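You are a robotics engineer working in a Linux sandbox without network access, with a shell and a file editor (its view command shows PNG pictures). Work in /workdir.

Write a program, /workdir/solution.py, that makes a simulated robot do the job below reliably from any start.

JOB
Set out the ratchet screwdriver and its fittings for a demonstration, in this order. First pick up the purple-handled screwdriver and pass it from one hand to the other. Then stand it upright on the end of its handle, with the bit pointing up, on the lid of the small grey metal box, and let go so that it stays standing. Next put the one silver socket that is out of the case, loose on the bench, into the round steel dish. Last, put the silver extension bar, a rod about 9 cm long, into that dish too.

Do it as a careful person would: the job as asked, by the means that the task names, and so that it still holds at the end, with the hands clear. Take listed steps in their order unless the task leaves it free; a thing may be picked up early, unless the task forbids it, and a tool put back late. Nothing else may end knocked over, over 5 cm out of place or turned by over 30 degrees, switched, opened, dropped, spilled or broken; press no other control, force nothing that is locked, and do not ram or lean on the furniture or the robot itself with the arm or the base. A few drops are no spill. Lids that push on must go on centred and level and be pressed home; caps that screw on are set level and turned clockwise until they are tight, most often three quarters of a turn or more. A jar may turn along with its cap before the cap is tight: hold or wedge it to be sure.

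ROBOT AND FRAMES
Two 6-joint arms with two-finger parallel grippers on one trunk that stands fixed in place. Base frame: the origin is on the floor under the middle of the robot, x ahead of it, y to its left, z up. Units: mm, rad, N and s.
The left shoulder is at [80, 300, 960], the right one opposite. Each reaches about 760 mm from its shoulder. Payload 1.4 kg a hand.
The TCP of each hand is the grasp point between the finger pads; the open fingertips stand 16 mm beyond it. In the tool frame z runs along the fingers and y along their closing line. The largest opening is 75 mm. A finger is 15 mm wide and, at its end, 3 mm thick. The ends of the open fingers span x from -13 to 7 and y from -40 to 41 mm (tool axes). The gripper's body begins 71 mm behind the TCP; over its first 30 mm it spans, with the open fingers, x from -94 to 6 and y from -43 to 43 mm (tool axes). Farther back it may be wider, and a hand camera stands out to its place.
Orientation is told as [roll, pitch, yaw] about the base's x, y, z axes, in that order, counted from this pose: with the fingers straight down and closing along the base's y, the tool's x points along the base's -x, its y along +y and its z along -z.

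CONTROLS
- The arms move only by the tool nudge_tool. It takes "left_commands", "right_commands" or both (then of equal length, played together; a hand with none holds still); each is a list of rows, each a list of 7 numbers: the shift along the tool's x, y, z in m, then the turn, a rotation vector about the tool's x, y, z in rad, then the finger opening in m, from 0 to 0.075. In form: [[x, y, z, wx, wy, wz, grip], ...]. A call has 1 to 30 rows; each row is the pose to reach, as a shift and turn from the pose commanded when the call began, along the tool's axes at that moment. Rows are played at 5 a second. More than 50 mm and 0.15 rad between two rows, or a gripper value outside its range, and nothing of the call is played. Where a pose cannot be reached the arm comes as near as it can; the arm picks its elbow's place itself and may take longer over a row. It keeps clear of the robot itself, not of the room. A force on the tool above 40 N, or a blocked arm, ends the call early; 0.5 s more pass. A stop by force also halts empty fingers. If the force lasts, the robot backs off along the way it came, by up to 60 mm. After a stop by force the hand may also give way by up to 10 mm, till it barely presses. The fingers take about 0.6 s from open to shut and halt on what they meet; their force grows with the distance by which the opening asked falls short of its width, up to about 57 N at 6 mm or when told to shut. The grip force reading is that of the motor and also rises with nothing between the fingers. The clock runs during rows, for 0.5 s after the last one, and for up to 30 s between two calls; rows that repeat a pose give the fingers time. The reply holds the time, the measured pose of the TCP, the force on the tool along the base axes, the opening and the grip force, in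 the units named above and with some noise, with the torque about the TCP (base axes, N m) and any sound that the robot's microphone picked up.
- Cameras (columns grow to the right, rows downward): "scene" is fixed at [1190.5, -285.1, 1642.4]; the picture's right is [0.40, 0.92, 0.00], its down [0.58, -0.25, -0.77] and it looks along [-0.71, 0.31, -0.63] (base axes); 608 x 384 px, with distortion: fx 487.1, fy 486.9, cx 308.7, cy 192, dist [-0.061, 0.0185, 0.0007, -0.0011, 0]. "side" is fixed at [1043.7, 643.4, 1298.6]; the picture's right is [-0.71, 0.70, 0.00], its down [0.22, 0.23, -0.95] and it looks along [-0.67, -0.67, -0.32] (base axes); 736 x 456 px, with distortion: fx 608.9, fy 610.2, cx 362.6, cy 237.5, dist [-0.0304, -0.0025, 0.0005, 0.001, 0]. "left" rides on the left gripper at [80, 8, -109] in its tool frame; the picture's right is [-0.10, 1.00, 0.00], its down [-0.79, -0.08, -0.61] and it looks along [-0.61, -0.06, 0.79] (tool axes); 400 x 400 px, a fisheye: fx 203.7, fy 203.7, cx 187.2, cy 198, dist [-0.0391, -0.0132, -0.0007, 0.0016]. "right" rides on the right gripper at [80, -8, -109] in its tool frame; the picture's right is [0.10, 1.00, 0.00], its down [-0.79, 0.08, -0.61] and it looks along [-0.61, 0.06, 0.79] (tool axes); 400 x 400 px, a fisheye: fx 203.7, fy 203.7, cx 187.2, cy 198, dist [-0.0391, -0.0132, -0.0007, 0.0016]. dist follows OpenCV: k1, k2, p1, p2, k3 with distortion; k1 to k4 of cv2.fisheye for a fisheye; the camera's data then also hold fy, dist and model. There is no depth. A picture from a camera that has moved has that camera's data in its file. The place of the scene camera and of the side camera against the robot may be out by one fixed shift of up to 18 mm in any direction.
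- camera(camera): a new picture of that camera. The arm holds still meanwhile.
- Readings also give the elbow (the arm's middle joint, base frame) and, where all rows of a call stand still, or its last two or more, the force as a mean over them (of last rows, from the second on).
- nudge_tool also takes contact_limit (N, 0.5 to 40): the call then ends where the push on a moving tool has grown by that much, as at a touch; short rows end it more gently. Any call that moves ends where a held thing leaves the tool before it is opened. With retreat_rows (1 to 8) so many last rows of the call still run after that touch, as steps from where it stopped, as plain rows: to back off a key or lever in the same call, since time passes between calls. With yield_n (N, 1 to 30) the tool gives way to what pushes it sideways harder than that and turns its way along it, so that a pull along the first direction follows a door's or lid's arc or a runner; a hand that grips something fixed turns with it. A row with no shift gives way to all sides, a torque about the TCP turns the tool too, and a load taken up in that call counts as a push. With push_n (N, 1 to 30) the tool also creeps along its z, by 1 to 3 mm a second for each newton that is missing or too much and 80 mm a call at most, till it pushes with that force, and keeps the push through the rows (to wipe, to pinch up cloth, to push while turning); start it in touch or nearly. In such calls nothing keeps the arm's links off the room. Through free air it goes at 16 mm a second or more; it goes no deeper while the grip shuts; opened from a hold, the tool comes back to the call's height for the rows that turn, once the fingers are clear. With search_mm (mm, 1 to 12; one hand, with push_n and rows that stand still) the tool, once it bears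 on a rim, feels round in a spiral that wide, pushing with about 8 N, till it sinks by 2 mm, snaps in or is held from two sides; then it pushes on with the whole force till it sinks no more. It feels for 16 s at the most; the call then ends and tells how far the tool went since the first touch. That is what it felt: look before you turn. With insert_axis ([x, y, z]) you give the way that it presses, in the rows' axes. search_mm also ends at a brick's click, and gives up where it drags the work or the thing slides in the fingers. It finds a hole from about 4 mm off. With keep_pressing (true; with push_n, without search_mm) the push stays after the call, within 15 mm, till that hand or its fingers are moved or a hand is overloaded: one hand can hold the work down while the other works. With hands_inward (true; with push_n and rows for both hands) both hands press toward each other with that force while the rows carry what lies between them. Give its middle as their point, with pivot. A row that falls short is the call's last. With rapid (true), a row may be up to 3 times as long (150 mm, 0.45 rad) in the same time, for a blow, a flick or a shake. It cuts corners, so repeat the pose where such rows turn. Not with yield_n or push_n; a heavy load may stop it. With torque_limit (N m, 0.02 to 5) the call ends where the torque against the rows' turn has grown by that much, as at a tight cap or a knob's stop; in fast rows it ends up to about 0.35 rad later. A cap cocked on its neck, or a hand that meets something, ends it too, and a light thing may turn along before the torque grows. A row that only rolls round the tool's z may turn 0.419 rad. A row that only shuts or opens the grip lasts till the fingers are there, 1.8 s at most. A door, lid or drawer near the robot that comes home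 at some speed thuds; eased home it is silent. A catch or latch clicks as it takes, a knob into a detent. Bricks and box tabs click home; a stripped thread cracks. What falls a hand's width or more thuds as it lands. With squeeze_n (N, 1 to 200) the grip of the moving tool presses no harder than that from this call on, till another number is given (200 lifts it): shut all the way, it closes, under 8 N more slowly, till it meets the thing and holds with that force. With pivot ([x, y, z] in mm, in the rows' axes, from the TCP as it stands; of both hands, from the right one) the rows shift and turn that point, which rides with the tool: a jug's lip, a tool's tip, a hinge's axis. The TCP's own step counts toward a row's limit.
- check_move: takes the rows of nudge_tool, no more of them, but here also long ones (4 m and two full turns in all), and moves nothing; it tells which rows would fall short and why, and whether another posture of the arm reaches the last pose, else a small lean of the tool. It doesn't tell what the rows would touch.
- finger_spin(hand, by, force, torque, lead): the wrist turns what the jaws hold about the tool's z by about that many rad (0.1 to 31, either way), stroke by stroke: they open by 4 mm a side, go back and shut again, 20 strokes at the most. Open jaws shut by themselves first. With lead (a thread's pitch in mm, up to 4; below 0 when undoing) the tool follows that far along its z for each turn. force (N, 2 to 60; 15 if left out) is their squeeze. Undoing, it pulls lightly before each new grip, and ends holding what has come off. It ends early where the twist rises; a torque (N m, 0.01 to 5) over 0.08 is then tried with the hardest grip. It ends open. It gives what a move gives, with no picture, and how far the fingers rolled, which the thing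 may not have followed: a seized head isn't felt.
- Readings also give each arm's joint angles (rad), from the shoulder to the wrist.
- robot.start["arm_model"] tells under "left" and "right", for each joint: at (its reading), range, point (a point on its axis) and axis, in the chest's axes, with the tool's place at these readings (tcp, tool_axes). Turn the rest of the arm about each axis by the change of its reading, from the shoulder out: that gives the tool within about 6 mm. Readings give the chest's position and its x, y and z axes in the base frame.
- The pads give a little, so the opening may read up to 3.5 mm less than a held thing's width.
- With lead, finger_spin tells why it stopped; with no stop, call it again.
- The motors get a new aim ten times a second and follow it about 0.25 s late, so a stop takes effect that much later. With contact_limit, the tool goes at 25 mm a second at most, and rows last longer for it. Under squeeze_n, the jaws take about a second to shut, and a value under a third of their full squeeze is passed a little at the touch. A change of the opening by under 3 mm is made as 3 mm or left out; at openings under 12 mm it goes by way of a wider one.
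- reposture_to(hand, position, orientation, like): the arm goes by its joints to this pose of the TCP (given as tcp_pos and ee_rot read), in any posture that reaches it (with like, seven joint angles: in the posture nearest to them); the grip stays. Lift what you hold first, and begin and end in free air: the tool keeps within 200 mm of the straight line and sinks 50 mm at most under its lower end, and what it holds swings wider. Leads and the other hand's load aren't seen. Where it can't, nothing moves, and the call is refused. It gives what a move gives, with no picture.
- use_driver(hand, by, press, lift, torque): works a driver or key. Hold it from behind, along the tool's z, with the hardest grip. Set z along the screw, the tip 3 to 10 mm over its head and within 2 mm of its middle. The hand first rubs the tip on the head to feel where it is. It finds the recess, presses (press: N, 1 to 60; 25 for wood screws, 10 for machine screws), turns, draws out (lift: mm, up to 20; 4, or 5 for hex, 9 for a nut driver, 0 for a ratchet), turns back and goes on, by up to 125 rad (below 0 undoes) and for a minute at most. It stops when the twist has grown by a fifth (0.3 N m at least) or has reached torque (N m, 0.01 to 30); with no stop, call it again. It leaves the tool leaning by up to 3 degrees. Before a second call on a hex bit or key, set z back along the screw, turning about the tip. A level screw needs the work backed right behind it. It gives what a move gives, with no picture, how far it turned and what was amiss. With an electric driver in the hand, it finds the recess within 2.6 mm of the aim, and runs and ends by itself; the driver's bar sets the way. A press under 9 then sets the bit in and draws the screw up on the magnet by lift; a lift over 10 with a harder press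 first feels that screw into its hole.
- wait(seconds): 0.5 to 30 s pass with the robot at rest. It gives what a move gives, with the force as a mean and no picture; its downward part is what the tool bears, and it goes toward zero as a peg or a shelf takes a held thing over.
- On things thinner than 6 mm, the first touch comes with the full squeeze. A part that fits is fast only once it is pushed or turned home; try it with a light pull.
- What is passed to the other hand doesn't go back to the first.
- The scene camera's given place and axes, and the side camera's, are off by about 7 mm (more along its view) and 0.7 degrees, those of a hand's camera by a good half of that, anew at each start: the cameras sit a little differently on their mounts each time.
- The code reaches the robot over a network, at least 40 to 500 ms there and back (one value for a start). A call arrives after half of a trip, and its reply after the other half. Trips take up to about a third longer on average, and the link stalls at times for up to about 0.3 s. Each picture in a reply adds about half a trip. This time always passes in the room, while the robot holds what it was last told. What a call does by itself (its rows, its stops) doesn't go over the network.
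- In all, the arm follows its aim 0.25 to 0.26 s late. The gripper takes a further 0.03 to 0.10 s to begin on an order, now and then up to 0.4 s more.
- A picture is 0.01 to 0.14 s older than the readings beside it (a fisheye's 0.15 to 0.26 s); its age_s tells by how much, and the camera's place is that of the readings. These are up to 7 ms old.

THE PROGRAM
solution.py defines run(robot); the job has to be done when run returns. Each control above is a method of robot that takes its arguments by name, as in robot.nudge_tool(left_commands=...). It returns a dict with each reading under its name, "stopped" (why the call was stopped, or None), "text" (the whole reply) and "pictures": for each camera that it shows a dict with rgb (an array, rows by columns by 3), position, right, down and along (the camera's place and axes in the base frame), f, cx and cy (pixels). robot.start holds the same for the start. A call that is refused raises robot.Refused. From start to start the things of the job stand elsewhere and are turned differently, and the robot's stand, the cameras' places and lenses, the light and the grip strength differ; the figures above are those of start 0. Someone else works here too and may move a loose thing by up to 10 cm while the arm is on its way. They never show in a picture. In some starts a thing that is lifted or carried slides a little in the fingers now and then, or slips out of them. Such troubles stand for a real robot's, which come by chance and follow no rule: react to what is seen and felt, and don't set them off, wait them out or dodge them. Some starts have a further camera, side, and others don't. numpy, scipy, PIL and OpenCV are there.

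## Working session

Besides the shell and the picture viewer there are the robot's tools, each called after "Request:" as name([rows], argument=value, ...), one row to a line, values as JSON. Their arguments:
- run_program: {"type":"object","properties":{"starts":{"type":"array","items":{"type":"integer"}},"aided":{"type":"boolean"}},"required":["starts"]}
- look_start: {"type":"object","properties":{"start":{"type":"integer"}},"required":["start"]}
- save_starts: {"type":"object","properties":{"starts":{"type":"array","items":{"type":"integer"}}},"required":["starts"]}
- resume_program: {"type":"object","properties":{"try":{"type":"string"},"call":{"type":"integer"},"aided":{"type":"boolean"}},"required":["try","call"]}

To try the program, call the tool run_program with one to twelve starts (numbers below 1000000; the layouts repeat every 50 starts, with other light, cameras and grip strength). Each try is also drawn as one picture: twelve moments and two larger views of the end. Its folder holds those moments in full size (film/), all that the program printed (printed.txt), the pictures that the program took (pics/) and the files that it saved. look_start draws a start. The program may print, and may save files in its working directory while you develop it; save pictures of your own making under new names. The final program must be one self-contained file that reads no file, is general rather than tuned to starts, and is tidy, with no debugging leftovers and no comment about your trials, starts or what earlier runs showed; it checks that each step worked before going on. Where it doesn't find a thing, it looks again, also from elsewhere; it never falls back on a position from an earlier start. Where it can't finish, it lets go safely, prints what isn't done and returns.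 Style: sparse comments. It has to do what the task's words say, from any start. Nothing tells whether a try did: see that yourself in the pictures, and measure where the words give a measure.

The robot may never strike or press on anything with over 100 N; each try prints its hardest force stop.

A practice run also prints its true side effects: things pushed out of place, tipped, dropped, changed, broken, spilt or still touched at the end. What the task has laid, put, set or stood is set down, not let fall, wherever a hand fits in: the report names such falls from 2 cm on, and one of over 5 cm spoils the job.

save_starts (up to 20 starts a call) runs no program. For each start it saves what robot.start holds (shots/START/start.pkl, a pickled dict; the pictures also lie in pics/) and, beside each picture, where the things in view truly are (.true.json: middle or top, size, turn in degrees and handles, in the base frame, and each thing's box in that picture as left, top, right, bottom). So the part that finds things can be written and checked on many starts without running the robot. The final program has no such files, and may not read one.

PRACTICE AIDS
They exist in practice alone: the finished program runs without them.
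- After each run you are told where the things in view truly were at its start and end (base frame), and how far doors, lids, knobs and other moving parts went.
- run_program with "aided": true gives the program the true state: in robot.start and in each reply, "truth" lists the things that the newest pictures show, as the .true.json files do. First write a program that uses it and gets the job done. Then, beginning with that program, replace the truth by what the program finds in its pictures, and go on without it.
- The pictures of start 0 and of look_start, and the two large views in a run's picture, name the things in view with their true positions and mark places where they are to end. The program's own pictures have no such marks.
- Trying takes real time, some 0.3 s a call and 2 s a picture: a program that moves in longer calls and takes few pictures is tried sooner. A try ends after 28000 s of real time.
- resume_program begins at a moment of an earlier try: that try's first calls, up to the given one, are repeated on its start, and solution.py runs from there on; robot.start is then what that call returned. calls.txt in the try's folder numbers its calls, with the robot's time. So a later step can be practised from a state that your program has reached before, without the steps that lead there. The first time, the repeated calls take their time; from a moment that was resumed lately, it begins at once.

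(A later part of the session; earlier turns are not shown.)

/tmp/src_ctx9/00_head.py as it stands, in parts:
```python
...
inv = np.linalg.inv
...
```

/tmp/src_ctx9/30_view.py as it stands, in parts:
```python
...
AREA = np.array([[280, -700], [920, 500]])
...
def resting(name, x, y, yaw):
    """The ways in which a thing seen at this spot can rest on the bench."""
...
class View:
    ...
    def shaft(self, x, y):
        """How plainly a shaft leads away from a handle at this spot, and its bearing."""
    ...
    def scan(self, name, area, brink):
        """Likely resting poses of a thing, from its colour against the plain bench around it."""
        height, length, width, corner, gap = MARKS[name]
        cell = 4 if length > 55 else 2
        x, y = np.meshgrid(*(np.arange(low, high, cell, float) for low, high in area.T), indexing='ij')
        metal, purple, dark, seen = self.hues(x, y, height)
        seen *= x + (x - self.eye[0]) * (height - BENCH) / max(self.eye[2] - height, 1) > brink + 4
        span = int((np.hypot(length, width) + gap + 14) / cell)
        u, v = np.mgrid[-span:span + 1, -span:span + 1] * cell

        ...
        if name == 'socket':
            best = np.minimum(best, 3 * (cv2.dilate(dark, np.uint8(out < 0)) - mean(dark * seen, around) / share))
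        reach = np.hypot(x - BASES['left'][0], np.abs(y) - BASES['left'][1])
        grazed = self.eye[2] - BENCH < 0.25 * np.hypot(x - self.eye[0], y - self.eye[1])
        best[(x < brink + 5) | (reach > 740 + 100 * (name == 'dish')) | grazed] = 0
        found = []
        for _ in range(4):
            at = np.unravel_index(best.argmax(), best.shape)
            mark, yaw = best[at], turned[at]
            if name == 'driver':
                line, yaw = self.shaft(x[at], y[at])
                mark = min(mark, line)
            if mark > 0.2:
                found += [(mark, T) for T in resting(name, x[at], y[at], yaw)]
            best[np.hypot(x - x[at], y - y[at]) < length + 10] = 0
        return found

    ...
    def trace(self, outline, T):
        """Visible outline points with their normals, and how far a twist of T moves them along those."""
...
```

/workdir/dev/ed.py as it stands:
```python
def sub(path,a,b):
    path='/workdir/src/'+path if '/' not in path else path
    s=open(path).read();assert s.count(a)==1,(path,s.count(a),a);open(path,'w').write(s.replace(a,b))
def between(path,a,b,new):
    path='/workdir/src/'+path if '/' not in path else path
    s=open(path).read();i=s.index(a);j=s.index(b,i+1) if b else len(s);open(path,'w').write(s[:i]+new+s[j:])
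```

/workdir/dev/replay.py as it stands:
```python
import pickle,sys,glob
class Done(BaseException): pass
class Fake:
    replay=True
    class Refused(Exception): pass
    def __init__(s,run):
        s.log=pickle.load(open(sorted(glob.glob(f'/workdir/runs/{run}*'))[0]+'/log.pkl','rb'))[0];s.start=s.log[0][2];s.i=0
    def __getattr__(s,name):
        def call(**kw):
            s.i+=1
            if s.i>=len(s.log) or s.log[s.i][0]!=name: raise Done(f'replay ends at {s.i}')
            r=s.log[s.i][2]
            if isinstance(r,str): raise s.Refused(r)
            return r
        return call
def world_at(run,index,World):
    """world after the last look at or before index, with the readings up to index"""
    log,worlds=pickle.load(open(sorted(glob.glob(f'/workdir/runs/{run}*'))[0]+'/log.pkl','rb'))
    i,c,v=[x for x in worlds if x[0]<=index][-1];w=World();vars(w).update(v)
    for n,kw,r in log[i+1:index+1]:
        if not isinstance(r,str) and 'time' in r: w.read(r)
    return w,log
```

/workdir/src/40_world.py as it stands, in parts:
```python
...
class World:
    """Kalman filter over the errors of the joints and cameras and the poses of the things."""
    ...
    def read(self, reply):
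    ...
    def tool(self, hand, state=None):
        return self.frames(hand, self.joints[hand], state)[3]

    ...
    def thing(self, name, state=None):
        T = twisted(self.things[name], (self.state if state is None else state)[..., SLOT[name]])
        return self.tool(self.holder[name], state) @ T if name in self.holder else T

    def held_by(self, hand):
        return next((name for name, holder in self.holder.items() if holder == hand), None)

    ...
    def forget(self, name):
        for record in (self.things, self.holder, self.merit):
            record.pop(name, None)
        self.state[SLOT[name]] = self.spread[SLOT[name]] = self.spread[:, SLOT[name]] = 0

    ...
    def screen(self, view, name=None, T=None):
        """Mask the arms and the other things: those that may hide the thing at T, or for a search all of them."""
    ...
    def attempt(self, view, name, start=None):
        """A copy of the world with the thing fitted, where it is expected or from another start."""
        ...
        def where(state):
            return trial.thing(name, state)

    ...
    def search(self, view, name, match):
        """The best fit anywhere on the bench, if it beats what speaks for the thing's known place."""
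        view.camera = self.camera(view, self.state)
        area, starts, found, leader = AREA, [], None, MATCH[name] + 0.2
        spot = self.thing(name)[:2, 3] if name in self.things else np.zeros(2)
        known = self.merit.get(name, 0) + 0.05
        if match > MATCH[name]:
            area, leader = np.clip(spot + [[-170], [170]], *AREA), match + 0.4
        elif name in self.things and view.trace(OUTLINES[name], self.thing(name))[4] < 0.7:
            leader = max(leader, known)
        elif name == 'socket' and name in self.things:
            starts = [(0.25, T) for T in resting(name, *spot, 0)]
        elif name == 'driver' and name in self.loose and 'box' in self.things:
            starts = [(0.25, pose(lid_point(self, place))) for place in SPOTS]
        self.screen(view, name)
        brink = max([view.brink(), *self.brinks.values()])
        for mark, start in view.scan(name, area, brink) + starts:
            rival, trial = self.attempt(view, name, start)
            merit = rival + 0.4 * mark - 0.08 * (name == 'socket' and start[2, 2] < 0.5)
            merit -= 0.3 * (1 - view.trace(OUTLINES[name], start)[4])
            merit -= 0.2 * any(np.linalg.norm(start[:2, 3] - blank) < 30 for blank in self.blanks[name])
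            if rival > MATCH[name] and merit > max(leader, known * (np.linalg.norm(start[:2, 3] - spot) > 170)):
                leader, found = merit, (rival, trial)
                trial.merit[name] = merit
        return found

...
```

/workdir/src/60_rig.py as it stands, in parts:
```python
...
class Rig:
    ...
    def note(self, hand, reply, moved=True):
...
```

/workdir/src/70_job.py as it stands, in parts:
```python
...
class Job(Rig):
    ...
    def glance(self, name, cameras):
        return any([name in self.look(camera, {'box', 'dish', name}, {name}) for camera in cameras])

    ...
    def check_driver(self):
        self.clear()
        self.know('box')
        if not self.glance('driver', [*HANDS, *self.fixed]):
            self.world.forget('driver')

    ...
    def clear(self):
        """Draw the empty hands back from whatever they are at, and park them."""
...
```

View /tmp/show.png

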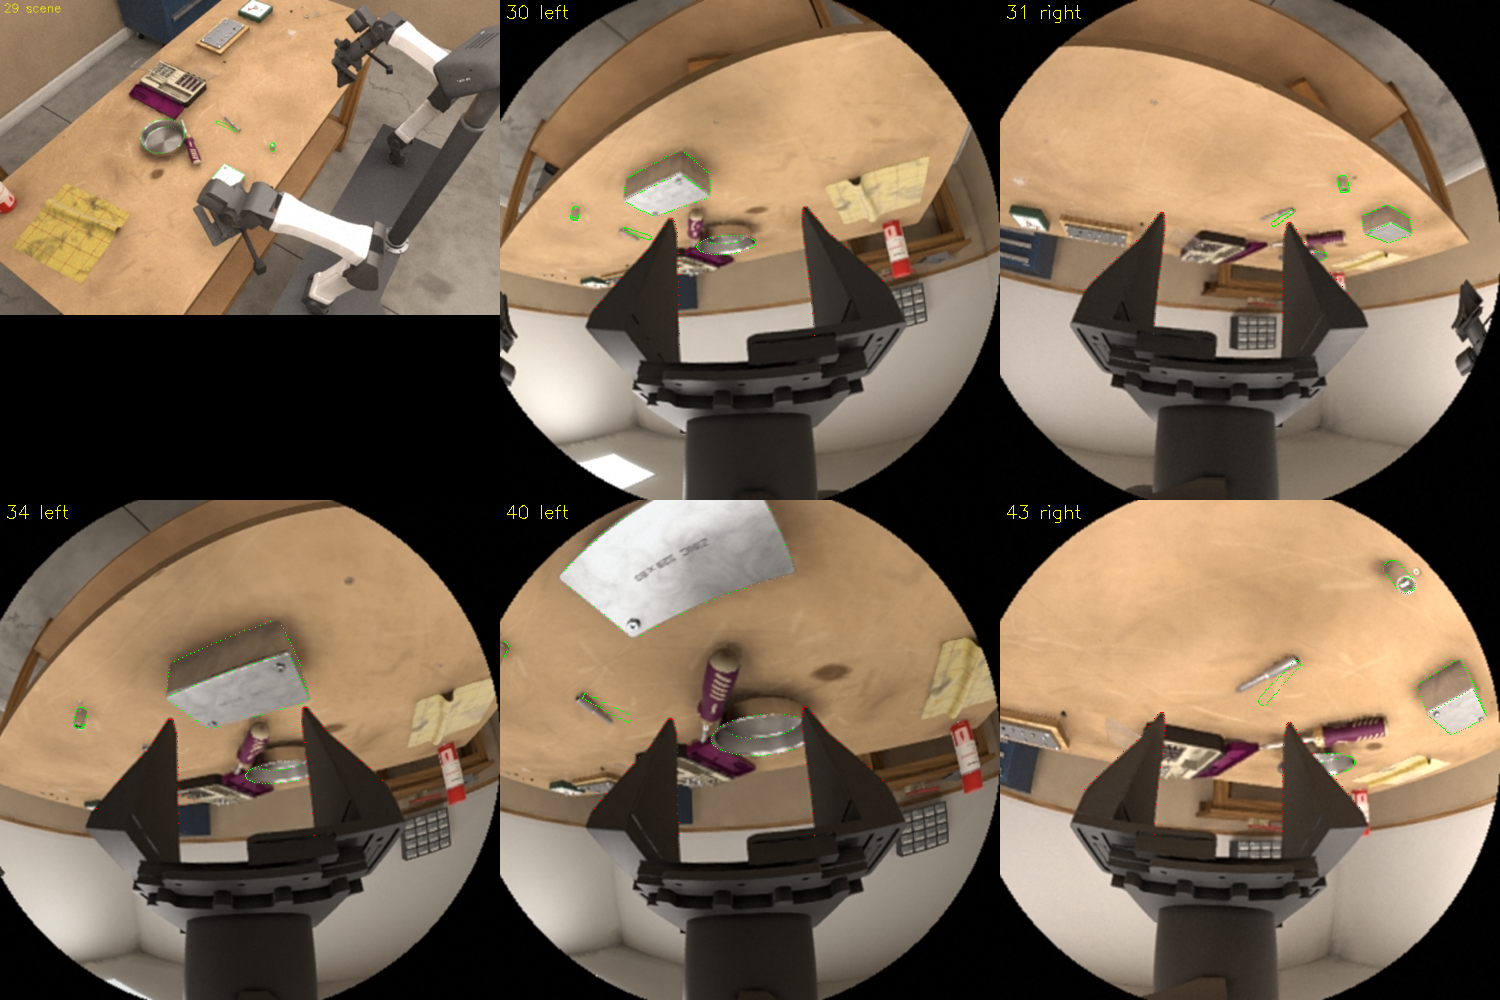

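```bash
cd /workdir && cat dev/lib.py | head -50; cat > /tmp/s.py <<'E'
exec(open('dev/lib.py').read())
import replay,pickle
run=sys.argv[1];idx=list(map(int,sys.argv[2].split(',')))
log,worlds=pickle.load(open(sorted(glob.glob(f'/workdir/runs/{run}*'))[0]+'/log.pkl','rb'))
sh=View.shaft
def spy(self,x,y):
    r=sh(self,x,y);print('     shaft',x,y,np.round(r,2));return r
View.shaft=spy
for i in idx:
    j,c,v=[x for x in worlds if x[0]==i][-1];w=World();vars(w).update(v)
    view=View(c,log[i][2]['pictures'][c]);w.screen(view,'driver')
    print(i,c)
    for m,T in view.scan('driver',AREA,340): print('   ',round(m,2),T[:3,3].round(),T[:3,2].round(2),round(w.attempt(view,'driver',T)[0],2))
    for yaw in (-0.63,np.pi-0.63):
        T=resting('driver',648,93,yaw)[0];print('   true-ish',round(yaw,2),round(w.attempt(view,'driver',T)[0],2))
E
OMP_NUM_THREADS=1 python3 /tmp/s.py 039_start211 29,30,31,34,40,43
```

```text
import glob,sys
sys.path.insert(0,'/workdir/dev')
for _f in sorted(glob.glob('/workdir/src/*.py')): exec(compile(open(_f).read(),_f,'exec'))
np.set_printoptions(precision=2,suppress=True,linewidth=170)
def draw(view,outline,T,im=None,k=2,col=(0,255,0)):
    if im is None: im=cv2.resize(view.lens['rgb'][:,:,::-1],None,fx=k,fy=k,interpolation=cv2.INTER_CUBIC)
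    for u in view.trace(outline,T)[0]: cv2.circle(im,tuple(((u+.5)*k-.5).round().astype(int)),1 if k>3 else 0,col,-1)
    return im
def sheet(ims,cols,path):
    ims=list(ims)
    while len(ims)%cols: ims.append(np.zeros_like(ims[0]))
    cv2.imwrite(path,np.vstack([np.hstack(ims[i:i+cols]) for i in range(0,len(ims),cols)]))
def truepose(name,T):
    n={'box':'die-cast box','dish':'steel parts dish','socket':'thirteen millimetre socket','bar':'extension bar','driver':'ratchet screwdriver'}[name]
    if n not in T: return None
    t=T[n];c=np.array(t['centre'])
    if name=='box': return pose([*c[:2],900],about(Z,np.radians(t['yaw'])))
    if name=='dish': return pose([*c[:2],900])
    if name=='socket': return pose([*c[:2],np.mean(t['foot_top_z'])])
    if name=='bar': return lying(*c,np.radians(t['yaw']+90),np.radians(90-t['tilt']))
    if 'cross-head bit' in T: d=unit(np.array(T['cross-head bit']['centre'])-c)
    elif 'ratchet collar' in T: d=unit(np.array(T['ratchet collar']['axis']))
    else: return None
    return pose(c-53.5*d,aligning(Z,d))


def shot(s):
    import pickle,json
    d=pickle.load(open(f'/workdir/shots/{s}/start.pkl','rb'));T={}
    for f in glob.glob(f'/workdir/shots/{s}/pics/*.true.json'):
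        for t in json.load(open(f))['things']: T[t['name']]=t
    return d,T
def scatter(x,y,c,xl,yl,title,S=300):
    im=np.full((S,S,3),255,np.uint8);f=lambda a,b:(int((a-xl[0])/(xl[1]-xl[0])*S),int(S-(b-yl[0])/(yl[1]-yl[0])*S))
    cv2.line(im,f(xl[0],0),f(xl[1],0),(190,)*3);cv2.line(im,f(0,yl[0]),f(0,yl[1]),(190,)*3);cv2.line(im,f(-9,-9),f(9,9),(220,)*3)
    cols=cv2.applyColorMap(np.uint8(np.clip(c,0,1)*255)[:,None],cv2.COLORMAP_JET)[:,0]
    for a,b,k in zip(x,y,cols): cv2.circle(im,f(a,b),1,tuple(map(int,k)),-1)
    cv2.putText(im,f'{title} {xl}{yl}',(3,12),0,.38,(0,0,0));cv2.rectangle(im,(0,0),(S-1,S-1),(0,0,0));return im
29 scene
     shaft 660.0 88.0 [0.02 1.83]
     shaft 690.0 36.0 [0.25 2.3 ]
     shaft 280.0 -700.0 [-0.    2.83]
     shaft 280.0 -700.0 [-0.    2.83]
   true-ish -0.63 0.72
   true-ish 2.51 0.47
30 left
     shaft 670.0 78.0 [0.   2.09]
     shaft 632.0 126.0 [0.   1.88]
     shaft 280.0 -700.0 [-0.4   0.21]
     shaft 280.0 -700.0 [-0.4   0.21]
   true-ish -0.63 0.63
   true-ish 2.51 0.57
31 right
     shaft 638.0 116.0 [0.   3.82]
     shaft 756.0 -50.0 [0.05 5.86]
     shaft 280.0 -700.0 [-1.  0.]
     shaft 280.0 -700.0 [-1.  0.]
   true-ish -0.63 0.65
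   true-ish 2.51 0.6
34 left
     shaft 662.0 78.0 [0.   5.08]
     shaft 614.0 114.0 [0.   5.13]
     shaft 698.0 24.0 [-0.06  5.39]
     shaft 280.0 -700.0 [-1.  0.]
   true-ish -0.63 0.59
   true-ish 2.51 0.57
40 left
     shaft 664.0 80.0 [0.01 3.72]
     shaft 616.0 116.0 [0.01 4.14]
     shaft 692.0 18.0 [0.01 3.14]
     shaft 280.0 -700.0 [-1.  0.]
   true-ish -0.63 0.71
   true-ish 2.51 0.45
43 right
     shaft 634.0 116.0 [0.   1.47]
     shaft 280.0 -700.0 [-1.  0.]
     shaft 280.0 -700.0 [-1.  0.]
     shaft 280.0 -700.0 [-1.  0.]
   true-ish -0.63 0.41
   true-ish 2.51 0.4
```

```bash
cd /workdir && python3 - <<'E'
exec(open('dev/ed.py').read())
sub('30_view.py',"""            mark, yaw = best[at], turned[at]
            if name == 'driver':
                line, yaw = self.shaft(x[at], y[at])
                mark = min(mark, line)
            if mark > 0.2:
                found += [(mark, T) for T in resting(name, x[at], y[at], yaw)]
""","""            mark, ways = best[at], [(best[at], turned[at])]
            if name == 'driver':
                line, yaw = self.shaft(x[at], y[at])
                ways = [(0, turned[at]), (0, turned[at] + np.pi)] + [(min(mark, line), yaw)] * (line > 0.2)
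            if mark > 0.2:
                found += [(sure, T) for sure, yaw in ways for T in resting(name, x[at], y[at], yaw)]
""")
E
sed -i 's/\] \* (line > 0.2)/] * bool(line > 0.2)/' src/30_view.py
OMP_NUM_THREADS=1 python3 /tmp/s.py 039_start211 29,30,31,34,40,43 | grep -v shaft
cat > /tmp/f.py <<'E'
exec(open('dev/lib.py').read())
import replay,pickle
out=[]
for run in sys.argv[1:]:
    log,worlds=pickle.load(open(run+'/log.pkl','rb'))
    rng=np.random.default_rng(0)
    for k in rng.choice(len(worlds),14,replace=False):
        i,c,v=worlds[k]
        if i==0: continue
        w=World();vars(w).update(v)
        D=w.thing('driver') if 'driver' in w.things else None
        if D is None: continue
        w.forget('driver');w.loose.add('driver')
        view=View(c,log[i][2]['pictures'][c])
        if not view.usable: continue
        w.screen(view,'driver')
        for m,T in view.scan('driver',AREA,340 if max(w.brinks.values())>320 else 295):
            r,t=w.attempt(view,'driver',T);E=t.thing('driver')
            w.screen(view,'driver');cov=view.trace(driver_outline,T)[4]
            mid=E[:3,3]+55*E[:3,2];true=D[:3,3]+55*D[:3,2]
            out.append((run[-12:],i,c,m,r,np.linalg.norm(mid-true),E[:3,2]@D[:3,2],D[2,3],*mid[:2],cov))
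pickle.dump(out,open('/tmp/f_%d.pkl'%len(sys.argv),'wb'))
E
R=($(ls -d runs/03[789]_* runs/026_*)); echo ${#R[@]}; (OMP_NUM_THREADS=1 python3 /tmp/f.py ${R[@]:0:17} & OMP_NUM_THREADS=1 python3 /tmp/f.py ${R[@]:17} ; wait); ls /tmp/f_*.pkl
```

```text
29 scene
    0 [704.  51. 914.] [-0.77  0.64  0.03] 0.47
    0 [616. 125. 914.] [ 0.77 -0.64  0.03] 0.72
   true-ish -0.63 0.72
   true-ish 2.51 0.47
30 left
   true-ish -0.63 0.63
   true-ish 2.51 0.57
31 right
    0 [610.  67. 914.] [0.5  0.87 0.03] 0.27
    0 [666. 165. 914.] [-0.5  -0.87  0.03] 0.25
   true-ish -0.63 0.65
   true-ish 2.51 0.6
34 left
   true-ish -0.63 0.59
   true-ish 2.51 0.57
40 left
    0 [708.  43. 914.] [-0.77  0.64  0.03] 0.31
    0 [620. 117. 914.] [ 0.77 -0.64  0.03] 0.71
   true-ish -0.63 0.71
   true-ish 2.51 0.45
43 right
    0 [662.  67. 914.] [-0.5   0.87  0.03] 0.19
    0 [606. 165. 914.] [ 0.5  -0.87  0.03] 0.28
   true-ish -0.63 0.41
   true-ish 2.51 0.4
36
/tmp/f_18.pkl
/tmp/f_20.pkl
```

```bash
cd /workdir && cat > /tmp/f2.py <<'E'
import pickle,numpy as np
o=pickle.load(open('/tmp/f_18.pkl','rb'))+pickle.load(open('/tmp/f_20.pkl','rb'))
print(len(o))
f=[x for x in o if x[5]>40]
print('false',len(f),np.percentile([x[4] for x in f],[50,90,99,100]).round(2))
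for x in sorted(f,key=lambda x:-(x[4]+.4*x[3]-.3*(1-x[10])))[:14]: print(x[:3],np.round(x[3:],2).tolist())
r=[x for x in o if x[5]<40 and x[6]<0 and x[7]<925]
print('reversed',len(r),np.percentile([x[4] for x in r],[50,90,99,100]).round(2))
for x in sorted(r,key=lambda x:-x[4])[:10]: print(x[:3],np.round(x[3:],2).tolist(),[round(y[4],2) for y in o if y[:2]==x[:2] and y[6]>0 and y[5]<40])
r=[x for x in o if x[5]<40 and x[6]>0 and x[7]<925 and x[3]==0]
print('right',len(r),np.percentile([x[4] for x in r],[0,10,50,90,100]).round(2))
E
python3 /tmp/f2.py
```

```text
1180
false 948 [0.3  0.5  0.65 0.83]
('026_start168', 97, 'scene') [0.48, 0.61, 167.53, 0.02, 943.98, 478.88, 145.2, 0.97]
('026_start174', 16, 'right') [0.66, 0.51, 62.25, 1.0, 914.55, 519.02, -302.4, 1.0]
('026_start168', 114, 'scene') [0.46, 0.56, 178.57, 0.02, 943.71, 478.65, 158.04, 0.97]
('037_start201', 116, 'scene') [0.39, 0.58, 163.87, 0.03, 943.1, 433.97, 342.32, 0.97]
('037_start201', 116, 'scene') [0.0, 0.83, 175.54, -0.25, 943.1, 432.32, 351.11, 0.65]
('037_start201', 178, 'scene') [0.37, 0.57, 163.63, 0.03, 943.16, 433.24, 342.09, 0.98]
('037_start201', 137, 'scene') [0.0, 0.82, 176.11, -0.27, 943.23, 432.57, 351.14, 0.65]
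('039_start216', 14, 'right') [0.62, 0.46, 62.8, 1.0, 914.33, 519.75, -298.89, 1.0]
('039_start211', 16, 'right') [0.58, 0.48, 58.42, 1.0, 914.37, 517.27, -351.18, 1.0]
('037_start203', 18, 'right') [0.52, 0.5, 61.56, 1.0, 914.55, 516.17, -399.56, 1.0]
('039_start219', 16, 'right') [0.44, 0.52, 59.05, 1.0, 914.23, 517.36, -298.78, 1.0]
('039_start215', 14, 'right') [0.59, 0.46, 61.76, 1.0, 914.23, 467.55, -299.39, 1.0]
('026_start170', 236, 'scene') [0.23, 0.6, 167.48, 0.02, 943.89, 416.65, 230.59, 0.99]
('026_start170', 205, 'scene') [0.2, 0.61, 167.52, 0.03, 943.53, 417.12, 230.63, 0.99]
reversed 95 [0.31 0.45 0.55 0.56]
('038_start206', 6, 'left') [0.0, 0.56, 23.78, -0.76, 914.52, 477.35, -411.42, 1.0] [0.37, 0.58, 0.69, 0.7]
('026_start169', 7, 'left') [0.0, 0.55, 9.66, -1.0, 914.69, 452.65, -293.61, 0.88] [0.49, 0.75, 0.75]
('038_start206', 6, 'left') [0.0, 0.53, 8.56, -0.94, 914.52, 445.92, -404.1, 0.88] [0.37, 0.58, 0.69, 0.7]
('039_start217', 6, 'left') [0.0, 0.53, 30.1, -0.77, 914.62, 474.81, -417.2, 1.0] [0.41]
('037_start202', 5, 'scene') [0.0, 0.52, 4.61, -1.0, 914.51, 452.3, -292.57, 1.0] [0.64, 0.64]
('026_start165', 5, 'scene') [0.0, 0.48, 3.03, -1.0, 914.62, 405.21, -305.27, 1.0] [0.6, 0.6]
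('026_start173', 5, 'scene') [0.0, 0.47, 5.15, -1.0, 914.51, 450.44, -420.11, 1.0] [0.73, 0.73]
('038_start207', 6, 'left') [0.0, 0.46, 35.73, -0.48, 914.49, 479.16, -288.63, 1.0] []
('037_start200', 5, 'scene') [0.0, 0.46, 3.38, -1.0, 914.56, 445.55, -359.06, 1.0] [0.64, 0.64, 0.3, 0.3]
('026_start177', 5, 'scene') [0.0, 0.45, 3.46, -1.0, 914.36, 456.95, -388.62, 1.0] [0.62, 0.62]
right 70 [0.13 0.3  0.56 0.66 0.75]
```

```bash
cd /workdir && cat >> /tmp/f2.py <<'E'
print()
f=[x for x in o if x[5]>40 and x[3]==0 and x[7]<925]
print('false unconfirmed, driver lying',len(f),np.percentile([x[4] for x in f],[50,90,99,100]).round(2))
for x in sorted(f,key=lambda x:-(x[4]-.3*(1-x[10])))[:6]: print(x[:3],np.round(x[3:],2).tolist())
f=[x for x in o if x[5]>40 and x[3]==0 and x[8]>680]
print('false unconfirmed, far',len(f),np.percentile([x[4] for x in f],[50,90,99,100]).round(2))
for x in sorted(f,key=lambda x:-(x[4]-.3*(1-x[10])))[:6]: print(x[:3],np.round(x[3:],2).tolist())
f=[x for x in o if x[5]>40 and x[3]==0 and x[8]<=680 and x[7]>925]
print('false unconfirmed, near, driver up',len(f),np.percentile([x[4] for x in f],[50,90,99,100]).round(2))
for x in sorted(f,key=lambda x:-(x[4]-.3*(1-x[10])))[:10]: print(x[:3],np.round(x[3:],2).tolist())
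E
python3 /tmp/f2.py | sed -n '/^$/,$p'
```

```text
false unconfirmed, driver lying 115 [0.23 0.47 0.51 0.52]
('039_start219', 16, 'right') [0.0, 0.52, 59.05, 1.0, 914.23, 517.36, -298.78, 1.0]
('026_start167', 18, 'right') [0.0, 0.52, 57.67, 1.0, 914.57, 514.54, -398.5, 1.0]
('026_start174', 16, 'right') [0.0, 0.51, 62.25, 1.0, 914.55, 519.02, -302.4, 1.0]
('038_start212', 16, 'right') [0.0, 0.51, 59.25, 1.0, 914.32, 513.86, -248.34, 1.0]
('038_start206', 16, 'right') [0.0, 0.5, 57.42, 1.0, 914.51, 513.13, -400.24, 1.0]
('037_start170', 18, 'right') [0.0, 0.5, 61.8, 1.0, 914.6, 514.9, -401.13, 1.0]
false unconfirmed, far 244 [0.28 0.36 0.55 0.58]
('039_start217', 119, 'right') [0.0, 0.58, 449.58, 0.04, 942.8, 705.08, 480.63, 1.0]
('039_start218', 90, 'right') [0.0, 0.55, 488.65, 0.02, 943.34, 763.26, 390.71, 1.0]
('039_start218', 90, 'right') [0.0, 0.5, 403.0, 0.02, 943.34, 713.9, 318.8, 1.0]
('026_start175', 100, 'left') [0.0, 0.55, 416.01, 0.04, 943.82, 710.79, -341.02, 0.73]
('026_start165', 29, 'left') [0.0, 0.52, 381.77, 0.96, 968.05, 810.06, 40.37, 0.81]
('037_start204', 54, 'right') [0.0, 0.47, 311.89, 0.03, 976.26, 720.15, 318.61, 1.0]
false unconfirmed, near, driver up 494 [0.33 0.55 0.75 0.83]
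('037_start201', 116, 'scene') [0.0, 0.83, 175.54, -0.25, 943.1, 432.32, 351.11, 0.65]
('037_start201', 137, 'scene') [0.0, 0.82, 176.11, -0.27, 943.23, 432.57, 351.14, 0.65]
('037_start201', 178, 'scene') [0.0, 0.78, 177.21, -0.24, 943.16, 431.64, 352.61, 0.67]
('039_start219', 128, 'scene') [0.0, 0.75, 140.24, -0.47, 942.31, 424.79, 303.58, 0.67]
('039_start219', 114, 'scene') [0.0, 0.74, 141.62, -0.5, 942.36, 424.32, 304.68, 0.67]
('038_start207', 270, 'right') [0.0, 0.78, 276.6, -0.23, 943.79, 594.88, 438.58, 0.49]
('037_start203', 173, 'right') [0.0, 0.75, 229.44, -0.23, 942.61, 579.51, 293.27, 0.6]
('026_start170', 236, 'scene') [0.0, 0.62, 172.82, 0.02, 943.89, 414.13, 236.08, 0.98]
('038_start209', 84, 'scene') [0.0, 0.62, 159.88, 0.03, 942.62, 430.62, 229.44, 0.97]
('026_start168', 97, 'scene') [0.0, 0.61, 167.53, 0.02, 943.98, 478.88, 145.2, 0.97]
```

```bash
cd /workdir && python3 - <<'E'
exec(open('dev/ed.py').read())
sub('40_world.py',"""        for mark, start in view.scan(name, area, brink) + starts:
            rival""","""        for mark, start in view.scan(name, area, brink) + starts:
            if not mark and name in self.things:
                continue
            rival""")
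sub('30_view.py','''"""Likely resting poses of a thing, from its colour against the plain bench around it."""''','''"""Likely resting poses of a thing, rated by its colour against the plain bench around it."""''')
sub('30_view.py',"""                ways = [(0, turned[at]), (0, turned[at] + np.pi)] + [(min(mark, line), yaw)] * bool(line > 0.2)
""","""                ways = [(min(mark, line), yaw)] if line > 0.2 else [(0, turned[at]), (0, turned[at] + np.pi)]
""")
E
dev/build.sh noside; sed -n 25,34p runs/039_start211/calls.txt | cut -c1-150
```

```text
1828 solution.py
25 55.8 s nudge_tool
26 56.8 s reposture_to
27 60.9 s nudge_tool
28 61.8 s reposture_to
29 62.0 s camera
30 63.3 s camera
31 64.5 s camera
32 65.6 s camera
33 69.7 s nudge_tool
34 69.9 s camera
```

```bash
cd /workdir && python3 - <<'E'
exec(open('dev/ed.py').read())
between('30_view.py',"            mark, ways = best[at]","            best[np.hypot(x - x[at]","""            ways = [(best[at], turned[at])]
            if name == 'driver':
                line, yaw = self.shaft(x[at], y[at])
                ways = [(min(best[at], line), yaw), (0, turned[at]), (0, turned[at] + np.pi)]
            if best[at] > 0.2:
                found += [(mark, T) for mark, yaw in ways for T in resting(name, x[at], y[at], yaw)]
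""")
sub('40_world.py',"if not mark and name in self.things:","if mark < 0.2 and name in self.things:")
E
dev/build.sh noside; sed -n '/def scan/,/def detail/p' src/30_view.py | tail -18
```

```text
1828 solution.py
        if name == 'socket':
            best = np.minimum(best, 3 * (cv2.dilate(dark, np.uint8(out < 0)) - mean(dark * seen, around) / share))
        reach = np.hypot(x - BASES['left'][0], np.abs(y) - BASES['left'][1])
        grazed = self.eye[2] - BENCH < 0.25 * np.hypot(x - self.eye[0], y - self.eye[1])
        best[(x < brink + 5) | (reach > 740 + 100 * (name == 'dish')) | grazed] = 0
        found = []
        for _ in range(4):
            at = np.unravel_index(best.argmax(), best.shape)
            ways = [(best[at], turned[at])]
            if name == 'driver':
                line, yaw = self.shaft(x[at], y[at])
                ways = [(min(best[at], line), yaw), (0, turned[at]), (0, turned[at] + np.pi)]
            if best[at] > 0.2:
                found += [(mark, T) for mark, yaw in ways for T in resting(name, x[at], y[at], yaw)]
            best[np.hypot(x - x[at], y - y[at]) < length + 10] = 0
        return found

    def detail(self, dish):
```

Request:
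resume_program(try="039_start211", call=29, aided=true)

```text
start 211: the program ran to its end; ended at 694 s after 296 calls; force stops 0; side effects: none; picture: runs/040_start211/film.png
truly, at the start (base frame, mm): ratchet screwdriver middle [452.0, -350.0, 916.0], turned -90.0 degrees; box cover plate middle [480.0, 150.0, 941.0], turned -90.0 degrees; thirteen millimetre socket middle [436.0, -73.0, 912.0], turned 46.0 degrees; steel parts dish middle [761.0, 108.0, 921.0], turned 27.0 degrees; extension bar middle [624.0, -69.0, 906.0], turned -90.0 degrees; front cover screw middle [452.0, 198.0, 941.0], turned -90.0 degrees; die-cast box middle [480.0, 150.0, 920.0], turned -90.0 degrees; ratchet collar middle [513.0, -350.0, 917.0], turned to -0.0 degrees (shut -24.0, open 24.0); back cover screw middle [508.0, 102.0, 941.0], turned -90.0 degrees; magnetic bit holder middle [560.0, -350.0, 919.0], turned to -0.0 degrees (shut 0.0, open 360.0); cross-head bit middle [606.0, -350.0, 920.0], turned -90.0 degrees
truly, at the end (base frame, mm): ratchet screwdriver middle [481.0, 149.0, 997.0], turned 46.0 degrees; box cover plate middle [480.0, 150.0, 941.0], turned -90.0 degrees; thirteen millimetre socket middle [797.0, 159.0, 926.0], turned 34.0 degrees; steel parts dish middle [823.0, 121.0, 921.0], turned 27.0 degrees; extension bar middle [804.0, 148.0, 920.0], turned 138.0 degrees; front cover screw middle [452.0, 198.0, 941.0], turned -90.0 degrees; magnetic bit holder middle [481.0, 149.0, 1105.0], turned to -0.9 degrees (shut 0.0, open 360.0); ratchet collar middle [481.0, 149.0, 1057.0], turned to -0.0 degrees (shut -24.0, open 24.0); cross-head bit middle [481.0, 149.0, 1151.0], turned 46.0 degrees; die-cast box middle [480.0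, 150.0, 920.0], turned -90.0 degrees; back cover screw middle [508.0, 102.0, 941.0], turned -90.0 degrees
truly, parts that move: ratchet collar turns from -24 (shut) to 24 (open) degrees: -0 at the start, -0 to 0.3 on the way, -0 at the end; magnetic bit holder turns from 0 (shut) to 360 (open) degrees: -0 at the start, -0.9 to -0 on the way, -0.9 at the end; clear bit cover turns from 0 (shut) to 200 (open) degrees: 200 at the start, 200 to 200 on the way, 200 at the end; purple case lid turns from 0 (shut) to 191 (open) degrees: 190.6 at the start, 190.6 to 190.6 on the way, 190.6 at the end; shaft clip slides from 0 (shut) to 2 (open) mm: -0 at the start, -0 to -0 on the way, -0 at the end
Trouble: the driver is not seen where it was.
Trouble: the driver is not seen where it was.
Trouble: the driver is not seen where it was.
calls 297 t 692.1
```

```bash
cd /workdir && grep -v "^ *\. \(travel\|clasp\)" runs/040_start211/trace.txt | sed -e 's/ lag \[[^]]*\]//' -e 's/| bar [^|]*//' -e 's/| socket [^|]*//' | cut -c1-190 | sed -n 1,130p
```

```text
o 0 scene | box 0.00 | dish 0.61 [17.7 -4.8 -0. ] | driver 0.70 @[623. 120. 915.] 
[0 t0] begin
 . slide left x1 to [ 321.  331. 1091.] err [3.  0.  1.2] [ 0.  -0.3  0.1] w 74.9 F [ 1. -0.  2.]
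 . slide right x1 to [ 322. -328. 1089.] err [ 2.1 -1.4  5. ] [-0.5 -0.8 -0.2] w 74.9 F [2. 0. 1.]
 [2 t68] take_stock
  o 3 scene | box 0.00 | dish 0.62 [20.2 -6.4  0. ] | driver 0.70 @[625. 119. 915.] 
  o 4 left | box 0.64 [ 5.2 -2.5  0. ] | dish 0.74 [ 5.9 -1.1  0. ] | driver 0.59 @[611. 123. 914.] 
  o 5 right | box 0.73 [ 6.4  0.1 -0. ] | dish 0.00 [7.1 2.5 0. ] | driver 0.67 @[612. 127. 914.] 
[5 t68] set_driver
 * plan_spots (0, 0) (-26, -10) (-26, 10) (26, -10) (26, 10)
 [5 t68] find driver
  o 6 scene | box 0.00 [ 6.6 -0.  -0. ] | dish 0.60 [7.4 2.5 0. ] | driver 0.69 @[612. 127. 914.] 0.3s
 * plan_grasp [37.    0.05  0.8   1.  ] 6408.6
 * plan_grasp [28.    0.55  0.86  1.  ] 3907.9
 [6 t68] pick left driver
  * plan_grasp [28.   -0.36  0.82  0.29] 35.2
  o 9 left | box 0.58 [2.2 0.1 0. ] | dish 0.00 [-59.3 -11.   -0. ] | driver 0.48 [ 4.6  1.  -2. ] 
  . slide left x1 to [622. 121. 959.] err [ -0.9  -1.5 -16. ] [ 0.4  1.2 -0.7] w 74.9 F [ 8. -0.  0.]
  . lower left x1 to [625. 117. 942.] err [-0.5 -0.3  2.8] [-0.2  0.  -0.1] w 74.9 F [ 8. -0.  1.]
  o 12 left | box 0.00 [ 2.6  0.1 -0. ] | dish 0.00 [-59.1 -11.3  -0. ] | driver 0.00 [ 4.8  0.7 -2. ] 
  o 13 scene | box 0.56 [ 2.5  0.4 -0. ] | dish 0.00 [-59.  -11.5  -0. ] | driver 0.00 [ 4.9  0.7 -2. ] 
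  o 14 right | box 0.68 [ 2.5  0.9 -0.1] | dish 0.00 [-59.1 -11.1  -0. ] | driver 0.00 [ 4.8  1.1 -2. ] 
Trouble: the driver is not seen where it was.
[14 t89] regroup
 [14 t89] clear
  . slide left x1 to [615. 132. 998.] err [-0.5 -4.2  2.8] [ 0.  -0.3  0.2] w 74.9 F [ 9. -2.  2.]
[17 t100] set_driver
 [17 t100] find driver
  o 18 scene | box 0.00 [ 2.5  0.9 -0.1] | dish 0.00 [-59.1 -11.1  -0. ] | driver 0.00 0.7s
  o 19 left | box 0.63 [ 2.7  1.2 -0.1] | dish 0.00 [-59. -11.  -0.] | driver 0.00 0.6s
  o 20 right | box 0.71 [ 2.8  1.4 -0.1] | dish 0.00 [-58.9 -10.9  -0. ] | driver 0.00 0.8s
  o 21 scene | box 0.00 [ 2.8  1.4 -0.1] | dish 0.00 [-58.9 -10.9  -0. ] | driver 0.00 0.6s
  [21 t100] peer left driver
   * plan_view [ 415.4   168.35 1027.96] 0.0
   o 23 left | box 0.68 [ 2.8  0.9 -0.2] | dish 0.00 [-58.7 -11.2  -0. ] | driver 0.00 
  [24 t112] peer right driver
   * plan_view [ 412.42 -169.95 1026.67] 0.0
   o 26 right | box 0.71 [ 2.5  1.7 -0.1] | dish 0.00 [-58.9 -10.4  -0. ] | driver 0.00 
  [27 t119] peer left driver
   * plan_view [ 553.97  152.26 1023.03] 0.2
   o 29 left | box 0.69 [ 2.7  1.8 -0.1] | dish 0.00 [-58.8 -10.2  -0. ] | driver 0.00 
  [30 t128] peer right driver
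   * plan_view [ 551.92 -147.45 1021.67] 0.2
   o 32 right | box 0.73 [ 2.4  1.5 -0.2] | dish 0.00 [-59.2 -10.2  -0. ] | driver 0.00 
  [33 t138] peer left driver
   * plan_view [ 409.72  386.34 1023.68] 0.0
   o 35 left | box 0.61 [ 2.5  1.9 -0.2] | dish 0.00 [-59.2 -10.1  -0. ] | driver 0.00 
  [36 t145] peer right driver
   * plan_view [ 406.04 -384.96 1023.54] 0.0
   o 38 right | box 0.00 [ 2.3  1.8 -0.2] | dish 0.00 [-59.2 -10.3  -0. ] | driver 0.00 
  [39 t152] peer left driver
   * plan_view [ 577.15  341.93 1018.51] 0.1
   o 41 left | box 0.00 [ 2.3  1.8 -0.2] | dish 0.00 [-59.2 -10.3  -0. ] | driver 0.00 
  [42 t160] peer right driver
   * plan_view [ 578.7  -343.8  1023.09] 0.2
   o 44 right | box 0.00 [ 2.3  2.  -0.2] | dish 0.00 [-59.2  -9.8  -0. ] | driver 0.00 
  [45 t169] peer left driver
   * plan_view [ 426.46   11.12 1021.17] 0.0
   o 47 left | box 0.76 [ 2.2  2.  -0.2] | dish 0.00 [-59.2  -9.8  -0. ] | driver 0.00 
  [48 t179] peer right driver
   * plan_view [ 429.99   -7.43 1023.79] 0.0
   o 50 right | box 0.64 [ 2.4  2.  -0.2] | dish 0.00 [-59.1  -9.8  -0. ] | driver 0.00 
  [51 t189] peer left driver
   * plan_view [ 351.15  523.24 1024.62] 0.0
   o 53 left | box 0.00 [ 2.3  2.  -0.2] | dish 0.00 [-59.1  -9.8  -0. ] | driver 0.00 
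  [54 t198] peer right driver
   * plan_view [ 354.35 -527.11 1027.08] 0.0
   o 56 right | box 0.00 [ 2.3  2.1 -0.2] | dish 0.00 [-59.1  -9.7  -0. ] | driver 0.00 
  o 58 left | box 0.64 [ 2.4  1.9 -0.2] | dish 0.00 [-59.   -9.8  -0. ] | driver 0.00 0.8s
  o 59 right | box 0.70 [ 2.5  2.  -0.2] | dish 0.00 [-59.   -9.8  -0. ] | driver 0.00 0.9s
  o 60 scene | box 0.00 [ 2.5  1.9 -0.2] | dish 0.00 [-58.9  -9.9  -0. ] | driver 0.70 @[607. 128. 915.] 0.8s
 * plan_grasp [37.    0.05  0.8   1.  ] 6266.9
 * plan_grasp [28.    0.55  0.86  1.  ] 3772.5
 [60 t207] pick left driver
  * plan_grasp [39.95 -0.32  0.81  0.96] 30.1
  o 63 left | box 0.00 [ 2.4  1.8 -0.3] | dish 0.00 [-59.8  -9.4  -0. ] | driver 0.66 [ 2.6  3.8 -1.9] 
  . slide left x1 to [629. 117. 959.] err [  0.9  -0.9 -13.5] [ 0.2  0.7 -0.1] w 74.9 F [ 8. -1.  0.]
  . lower left x1 to [632. 113. 942.] err [0.6 0.5 3.8] [-0.3 -0.2 -0.1] w 74.9 F [ 7. -0.  1.]
  o 66 left | box 0.00 [ 2.5  1.8 -0.3] | dish 0.00 [-59.8  -9.5  -0. ] | driver 0.00 [ 2.6  3.8 -1.9] 
  o 67 scene | box 0.59 [ 2.4  1.8 -0.3] | dish 0.00 [-59.8  -9.6  -0. ] | driver 0.00 [ 2.6  3.8 -1.9] 
  o 68 right | box 0.66 [ 2.5  2.  -0.3] | dish 0.00 [-59.5  -9.5  -0. ] | driver 0.00 [ 2.8  3.9 -1.9] 
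Trouble: the driver is not seen where it was.
[68 t221] regroup
 [68 t221] clear
  . slide left x1 to [ 611.  144. 1014.] err [ 0.6 -4.6 -5.8] [ 0.2  0.5 -0.1] w 74.9 F [ 0. -1. -2.]
[71 t232] set_driver
 [71 t232] find driver
  o 72 scene | box 0.00 [ 2.5  2.  -0.3] | dish 0.00 [-59.5  -9.5  -0. ] | driver 0.00 0.8s
  o 73 left | box 0.64 [ 2.6  2.  -0.4] | dish 0.00 [-59.4  -9.5  -0. ] | driver 0.00 0.8s
  o 74 right | box 0.71 [ 2.7  2.  -0.4] | dish 0.00 [-59.4  -9.5  -0. ] | driver 0.00 0.9s
  o 75 scene | box 0.00 [ 2.7  2.  -0.4] | dish 0.00 [-59.4  -9.5  -0. ] | driver 0.00 0.8s
  [75 t232] peer left driver
   * plan_view [ 410.59  170.84 1026.51] 0.1
   o 77 left | box 0.65 [ 2.8  1.9 -0.4] | dish 0.00 [-59.2  -9.6  -0. ] | driver 0.00 
  [78 t244] peer right driver
   * plan_view [ 408.79 -171.74 1024.37] 0.0
   o 80 right | box 0.72 [ 2.6  2.  -0.5] | dish 0.52 [-57.3 -11.2   0.2] | driver 0.00 
  [81 t251] peer left driver
   * plan_view [ 552.65  149.93 1021.13] 0.1
   o 83 left | box 0.70 [ 2.7  1.9 -0.5] | dish 0.00 [-57.3 -11.2   0.2] | driver 0.00 
  [84 t260] peer right driver
   * plan_view [ 553.49 -149.17 1022.49] 0.1
   o 86 right | box 0.70 [ 2.6  1.8 -0.5] | dish 0.00 [-57.4 -11.3   0.2] | driver 0.00 
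  [87 t269] peer left driver
   * plan_view [ 407.53  383.42 1023.94] 0.1
   o 89 left | box 0.63 [ 2.6  2.  -0.5] | dish 0.00 [-57.4 -11.2   0.2] | driver 0.00 
  [90 t276] peer right driver
   * plan_view [ 414.35 -385.14 1027.6 ] 0.0
   o 92 right | box 0.00 [ 2.6  2.  -0.5] | dish 0.00 [-57.4 -11.2   0.2] | driver 0.00 
  [93 t284] peer left driver
   * plan_view [ 575.21  342.49 1016.65] 0.2
   o 95 left | box 0.00 [ 2.5  2.  -0.5] | dish 0.00 [-57.4 -11.2   0.2] | driver 0.00 
  [96 t292] peer right driver
   * plan_view [ 578.09 -345.96 1019.59] 0.2
   o 98 right | box 0.00 [ 2.4  1.9 -0.5] | dish 0.00 [-57.6 -11.4   0.2] | driver 0.00 
  [99 t300] peer left driver
   * plan_view [ 428.41    7.84 1023.82] 0.1
   o 101 left | box 0.75 [ 2.4  2.  -0.5] | dish 0.00 [-57.7 -11.4   0.2] | driver 0.00 
  [102 t310] peer right driver
   * plan_view [ 433.62   -5.57 1026.54] 0.0
   o 104 right | box 0.63 [ 2.4  1.9 -0.5] | dish 0.00 [-57.7 -11.5   0.2] | driver 0.00 
  [105 t320] peer left driver
   * plan_view [ 351.15  523.24 1024.62] 0.0
   o 107 left | box 0.00 [ 2.4  1.9 -0.5] | dish 0.00 [-57.7 -11.5   0.2] | driver 0.00 
  [108 t329] peer right driver
   * plan_view [ 353.22 -522.2  1027.77] 0.1
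   o 110 right | box 0.00 [ 2.4  1.9 -0.5] | dish 0.00 [-57.7 -11.4   0.2] | driver 0.00 
  o 112 left | box 0.61 [ 2.4  1.8 -0.5] | dish 0.00 [-57.7 -11.5   0.2] | driver 0.00 0.6s
  o 113 right | box 0.71 [ 2.4  1.9 -0.5] | dish 0.00 [-57.6 -11.4   0.2] | driver 0.00 0.7s
  o 114 scene | box 0.00 [ 2.5  1.9 -0.5] | dish 0.00 [-57.6 -11.5   0.2] | driver 0.70 @[608. 128. 915.] 0.9s
```

```bash
cd /workdir && tail -n 30 dev/opt_drop.py dev/opt_dropleft.py dev/opt_driveronly.py dev/opt_noside.py; grep -l "has left the" runs/*/trace.txt | wc -l; ls -d runs/*/trace.txt | wc -l; grep -h "has left the" runs/0[12][0-9]_*/trace.txt runs/03[789]*/trace.txt | sort | uniq -c
```

```text
==> dev/opt_drop.py <==

_travel0=Rig.travel;_play0=Rig.play;_ch={}
def _travel(self,hand,tool,*a,**k):
    if 'rng' not in _ch or _ch['job'] is not self:
        _ch.clear();_ch.update(job=self,rng=np.random.default_rng(int(abs(sum(self.robot.start['right_tcp_pos']))*10)),done=set())
    name=self.world.held_by(hand);key=(name,hand if name=='driver' else '')
    if name and key not in _ch['done']:
        _ch['done'].add(key);_ch['cut']=_ch['rng'].uniform(.15,.9)
    return _travel0(self,hand,tool,*a,**k)
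def _play(self,hand,poses):
    cut=_ch.pop('cut',None)
    if cut is None: return _play0(self,hand,poses)
    _play0(self,hand,poses[:max(1,int(cut*len(poses)))]);print('CHAOS drop',self.world.held_by(hand),self.world.tool(hand)[:3,3].round())
    self.jaws[hand]=60;_play0(self,hand,self.aim[hand][None]);self.jaws[hand]=0;_play0(self,hand,self.aim[hand][None])
Rig.travel=_travel;Rig.play=_play

==> dev/opt_dropleft.py <==

_travel0=Rig.travel;_play0=Rig.play;_ch={}
def _travel(self,hand,tool,*a,**k):
    if 'rng' not in _ch or _ch['job'] is not self:
        _ch.clear();_ch.update(job=self,rng=np.random.default_rng(int(abs(sum(self.robot.start['right_tcp_pos']))*10)),done=0)
    if self.world.held_by(hand)=='driver' and hand=='left' and not _ch['done']:
        _ch['done']=1;_ch['cut']=np.clip(_ch['rng'].uniform(-.2,1.4),0,1)
    return _travel0(self,hand,tool,*a,**k)
def _play(self,hand,poses):
    cut=_ch.pop('cut',None)
    if cut is None: return _play0(self,hand,poses)
    _play0(self,hand,poses[:max(1,int(cut*len(poses)))]);print('Trouble CHAOS drop %.2f'%cut,self.world.tool(hand)[:3,3].round())
    self.jaws[hand]=60;_play0(self,hand,self.aim[hand][None]);self.jaws[hand]=0;_play0(self,hand,self.aim[hand][None])
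Rig.travel=_travel;Rig.play=_play

==> dev/opt_driveronly.py <==

Job.stow=lambda self,name:None

==> dev/opt_noside.py <==
_OPT['drop']=('side',)
30
124
      9 Trouble: the bar has left the left hand.
      2 Trouble: the bar has left the right hand.
      9 Trouble: the driver has left the left hand.
     17 Trouble: the driver has left the right hand.
      2 Trouble: the socket has left the left hand.
      1 Trouble: the socket has left the right hand.
```

```bash
cd /workdir && for f in $(grep -l "has left the" runs/*/trace.txt); do c=$(grep -c CHAOS $f); echo "$(dirname $f | cut -c6-) chaos=$c $(grep -h 'has left the' $f | sed 's/Trouble: the //;s/ has left the / /;s/ hand.//' | tr '\n' ',') $(grep -h '^Done\|^Not done' $f | cut -c1-40) troubles=$(grep -c '^Trouble' $f)"; done
```

```text
010_start15 chaos=0 driver right,driver right,  troubles=2
010_start25 chaos=0 driver left, Not done: it fails again and again. troubles=5
016_start18 chaos=0 bar right, Done. troubles=1
016_start7 chaos=0 driver right, Done. troubles=1
018_start15 chaos=0 bar left, Done. troubles=4
019_start51 chaos=2 driver right,driver left, Not done: passing the screwdriver and st troubles=12
019_start54 chaos=4 driver right,driver left,socket left,socket right,bar left, Not done: putting the extension bar in t troubles=16
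019_start56 chaos=2 driver right,driver left, Not done: passing the screwdriver and st troubles=12
019_start59 chaos=2 driver right,driver left, Not done: passing the screwdriver and st troubles=12
020_start51 chaos=1 driver left, Not done: passing the screwdriver and st troubles=13
020_start56 chaos=1 driver left, Not done: passing the screwdriver and st troubles=13
020_start59 chaos=1 driver left, Done. troubles=2
020_start70 chaos=1 driver left, Done. troubles=2
021_start100 chaos=0 driver right, Done. troubles=1
021_start103 chaos=0 driver right,driver right, Not done: putting the extension bar in t troubles=14
021_start104 chaos=0 driver right, Done. troubles=1
021_start106 chaos=0 driver right, Done. troubles=1
023_start128 chaos=0 bar left, Done. troubles=1
023_start129 chaos=0 driver right, Done. troubles=1
023_start158 chaos=0 bar left, Done. troubles=1
023_start163 chaos=0 bar left, Done. troubles=1
026_start170 chaos=0 bar left, Done. troubles=6
026_start174 chaos=0 driver right, Done. troubles=1
037_start201 chaos=0 driver right,bar left, Done. troubles=3
037_start203 chaos=0 driver right, Done. troubles=1
038_start207 chaos=0 socket left, Not done: putting the socket in the dish troubles=12
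038_start209 chaos=0 bar right, Done. troubles=2
038_start211 chaos=0 bar left, Done. troubles=1
039_start211 chaos=0 driver right, Not done: passing the screwdriver and st troubles=12
039_start217 chaos=0 bar left, Done. troubles=2
```

```bash
cd /workdir && python3 - <<'E'
exec(open('dev/ed.py').read())
sub('70_job.py',"""        self.clear()
        while self.missing:""","""        self.clear()
        self.glance('dish', self.fixed)
        while self.missing:""")
E
sed -i 's/def _play(self,hand,poses):/def _play(self,hand,poses,**k):/; s/if cut is None: return _play0(self,hand,poses)/if cut is None: return _play0(self,hand,poses,**k)/' dev/opt_drop.py dev/opt_dropleft.py
cat > dev/opt_dropmove.py <<'E'

# opens the fingers in mid-carry, without stopping, once for the screwdriver in a chosen hand
_travel0=Rig.travel;_ch={}
def _travel(self,hand,tool,*a,**k):
    if 'rng' not in _ch or _ch['job'] is not self:
        rng=np.random.default_rng(int(abs(sum(self.robot.start['right_tcp_pos']))*10))
        _ch.clear();_ch.update(job=self,rng=rng,done=0,hand=('left','right','right')[rng.integers(3)])
    if self.world.held_by(hand)=='driver' and hand==_ch['hand'] and not _ch['done']:
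        _ch['done']=1;_ch['cut']=_ch['rng'].uniform(.2,.9)
    return _travel0(self,hand,tool,*a,**k)
_play0=Rig.play
def _play(self,hand,poses,**k):
    cut=_ch.pop('cut',None)
    if cut is None: return _play0(self,hand,poses,**k)
    n=max(1,int(cut*len(poses)));batch=poses[:n+3][:30];steps=inv(self.aim[hand])@batch
    rows=np.c_[steps[:,:3,3]/1000,Rotation.from_matrix(steps[:,:3,:3]).as_rotvec(),np.where(np.arange(len(batch))<len(batch)-4,0,.05)]
    reply=self.robot.nudge_tool(**{hand+'_commands':rows.tolist()});self.aim[hand]=batch[-1];self.note(hand,reply)
    print('Trouble CHAOS drop %.2f'%cut,hand,self.world.tool(hand)[:3,3].round())
    _play0(self,hand,self.aim[hand][None])
Rig.travel=_travel;Rig.play=_play
E
dev/build.sh driveronly dropmove
```

```text
1850 solution.py
```

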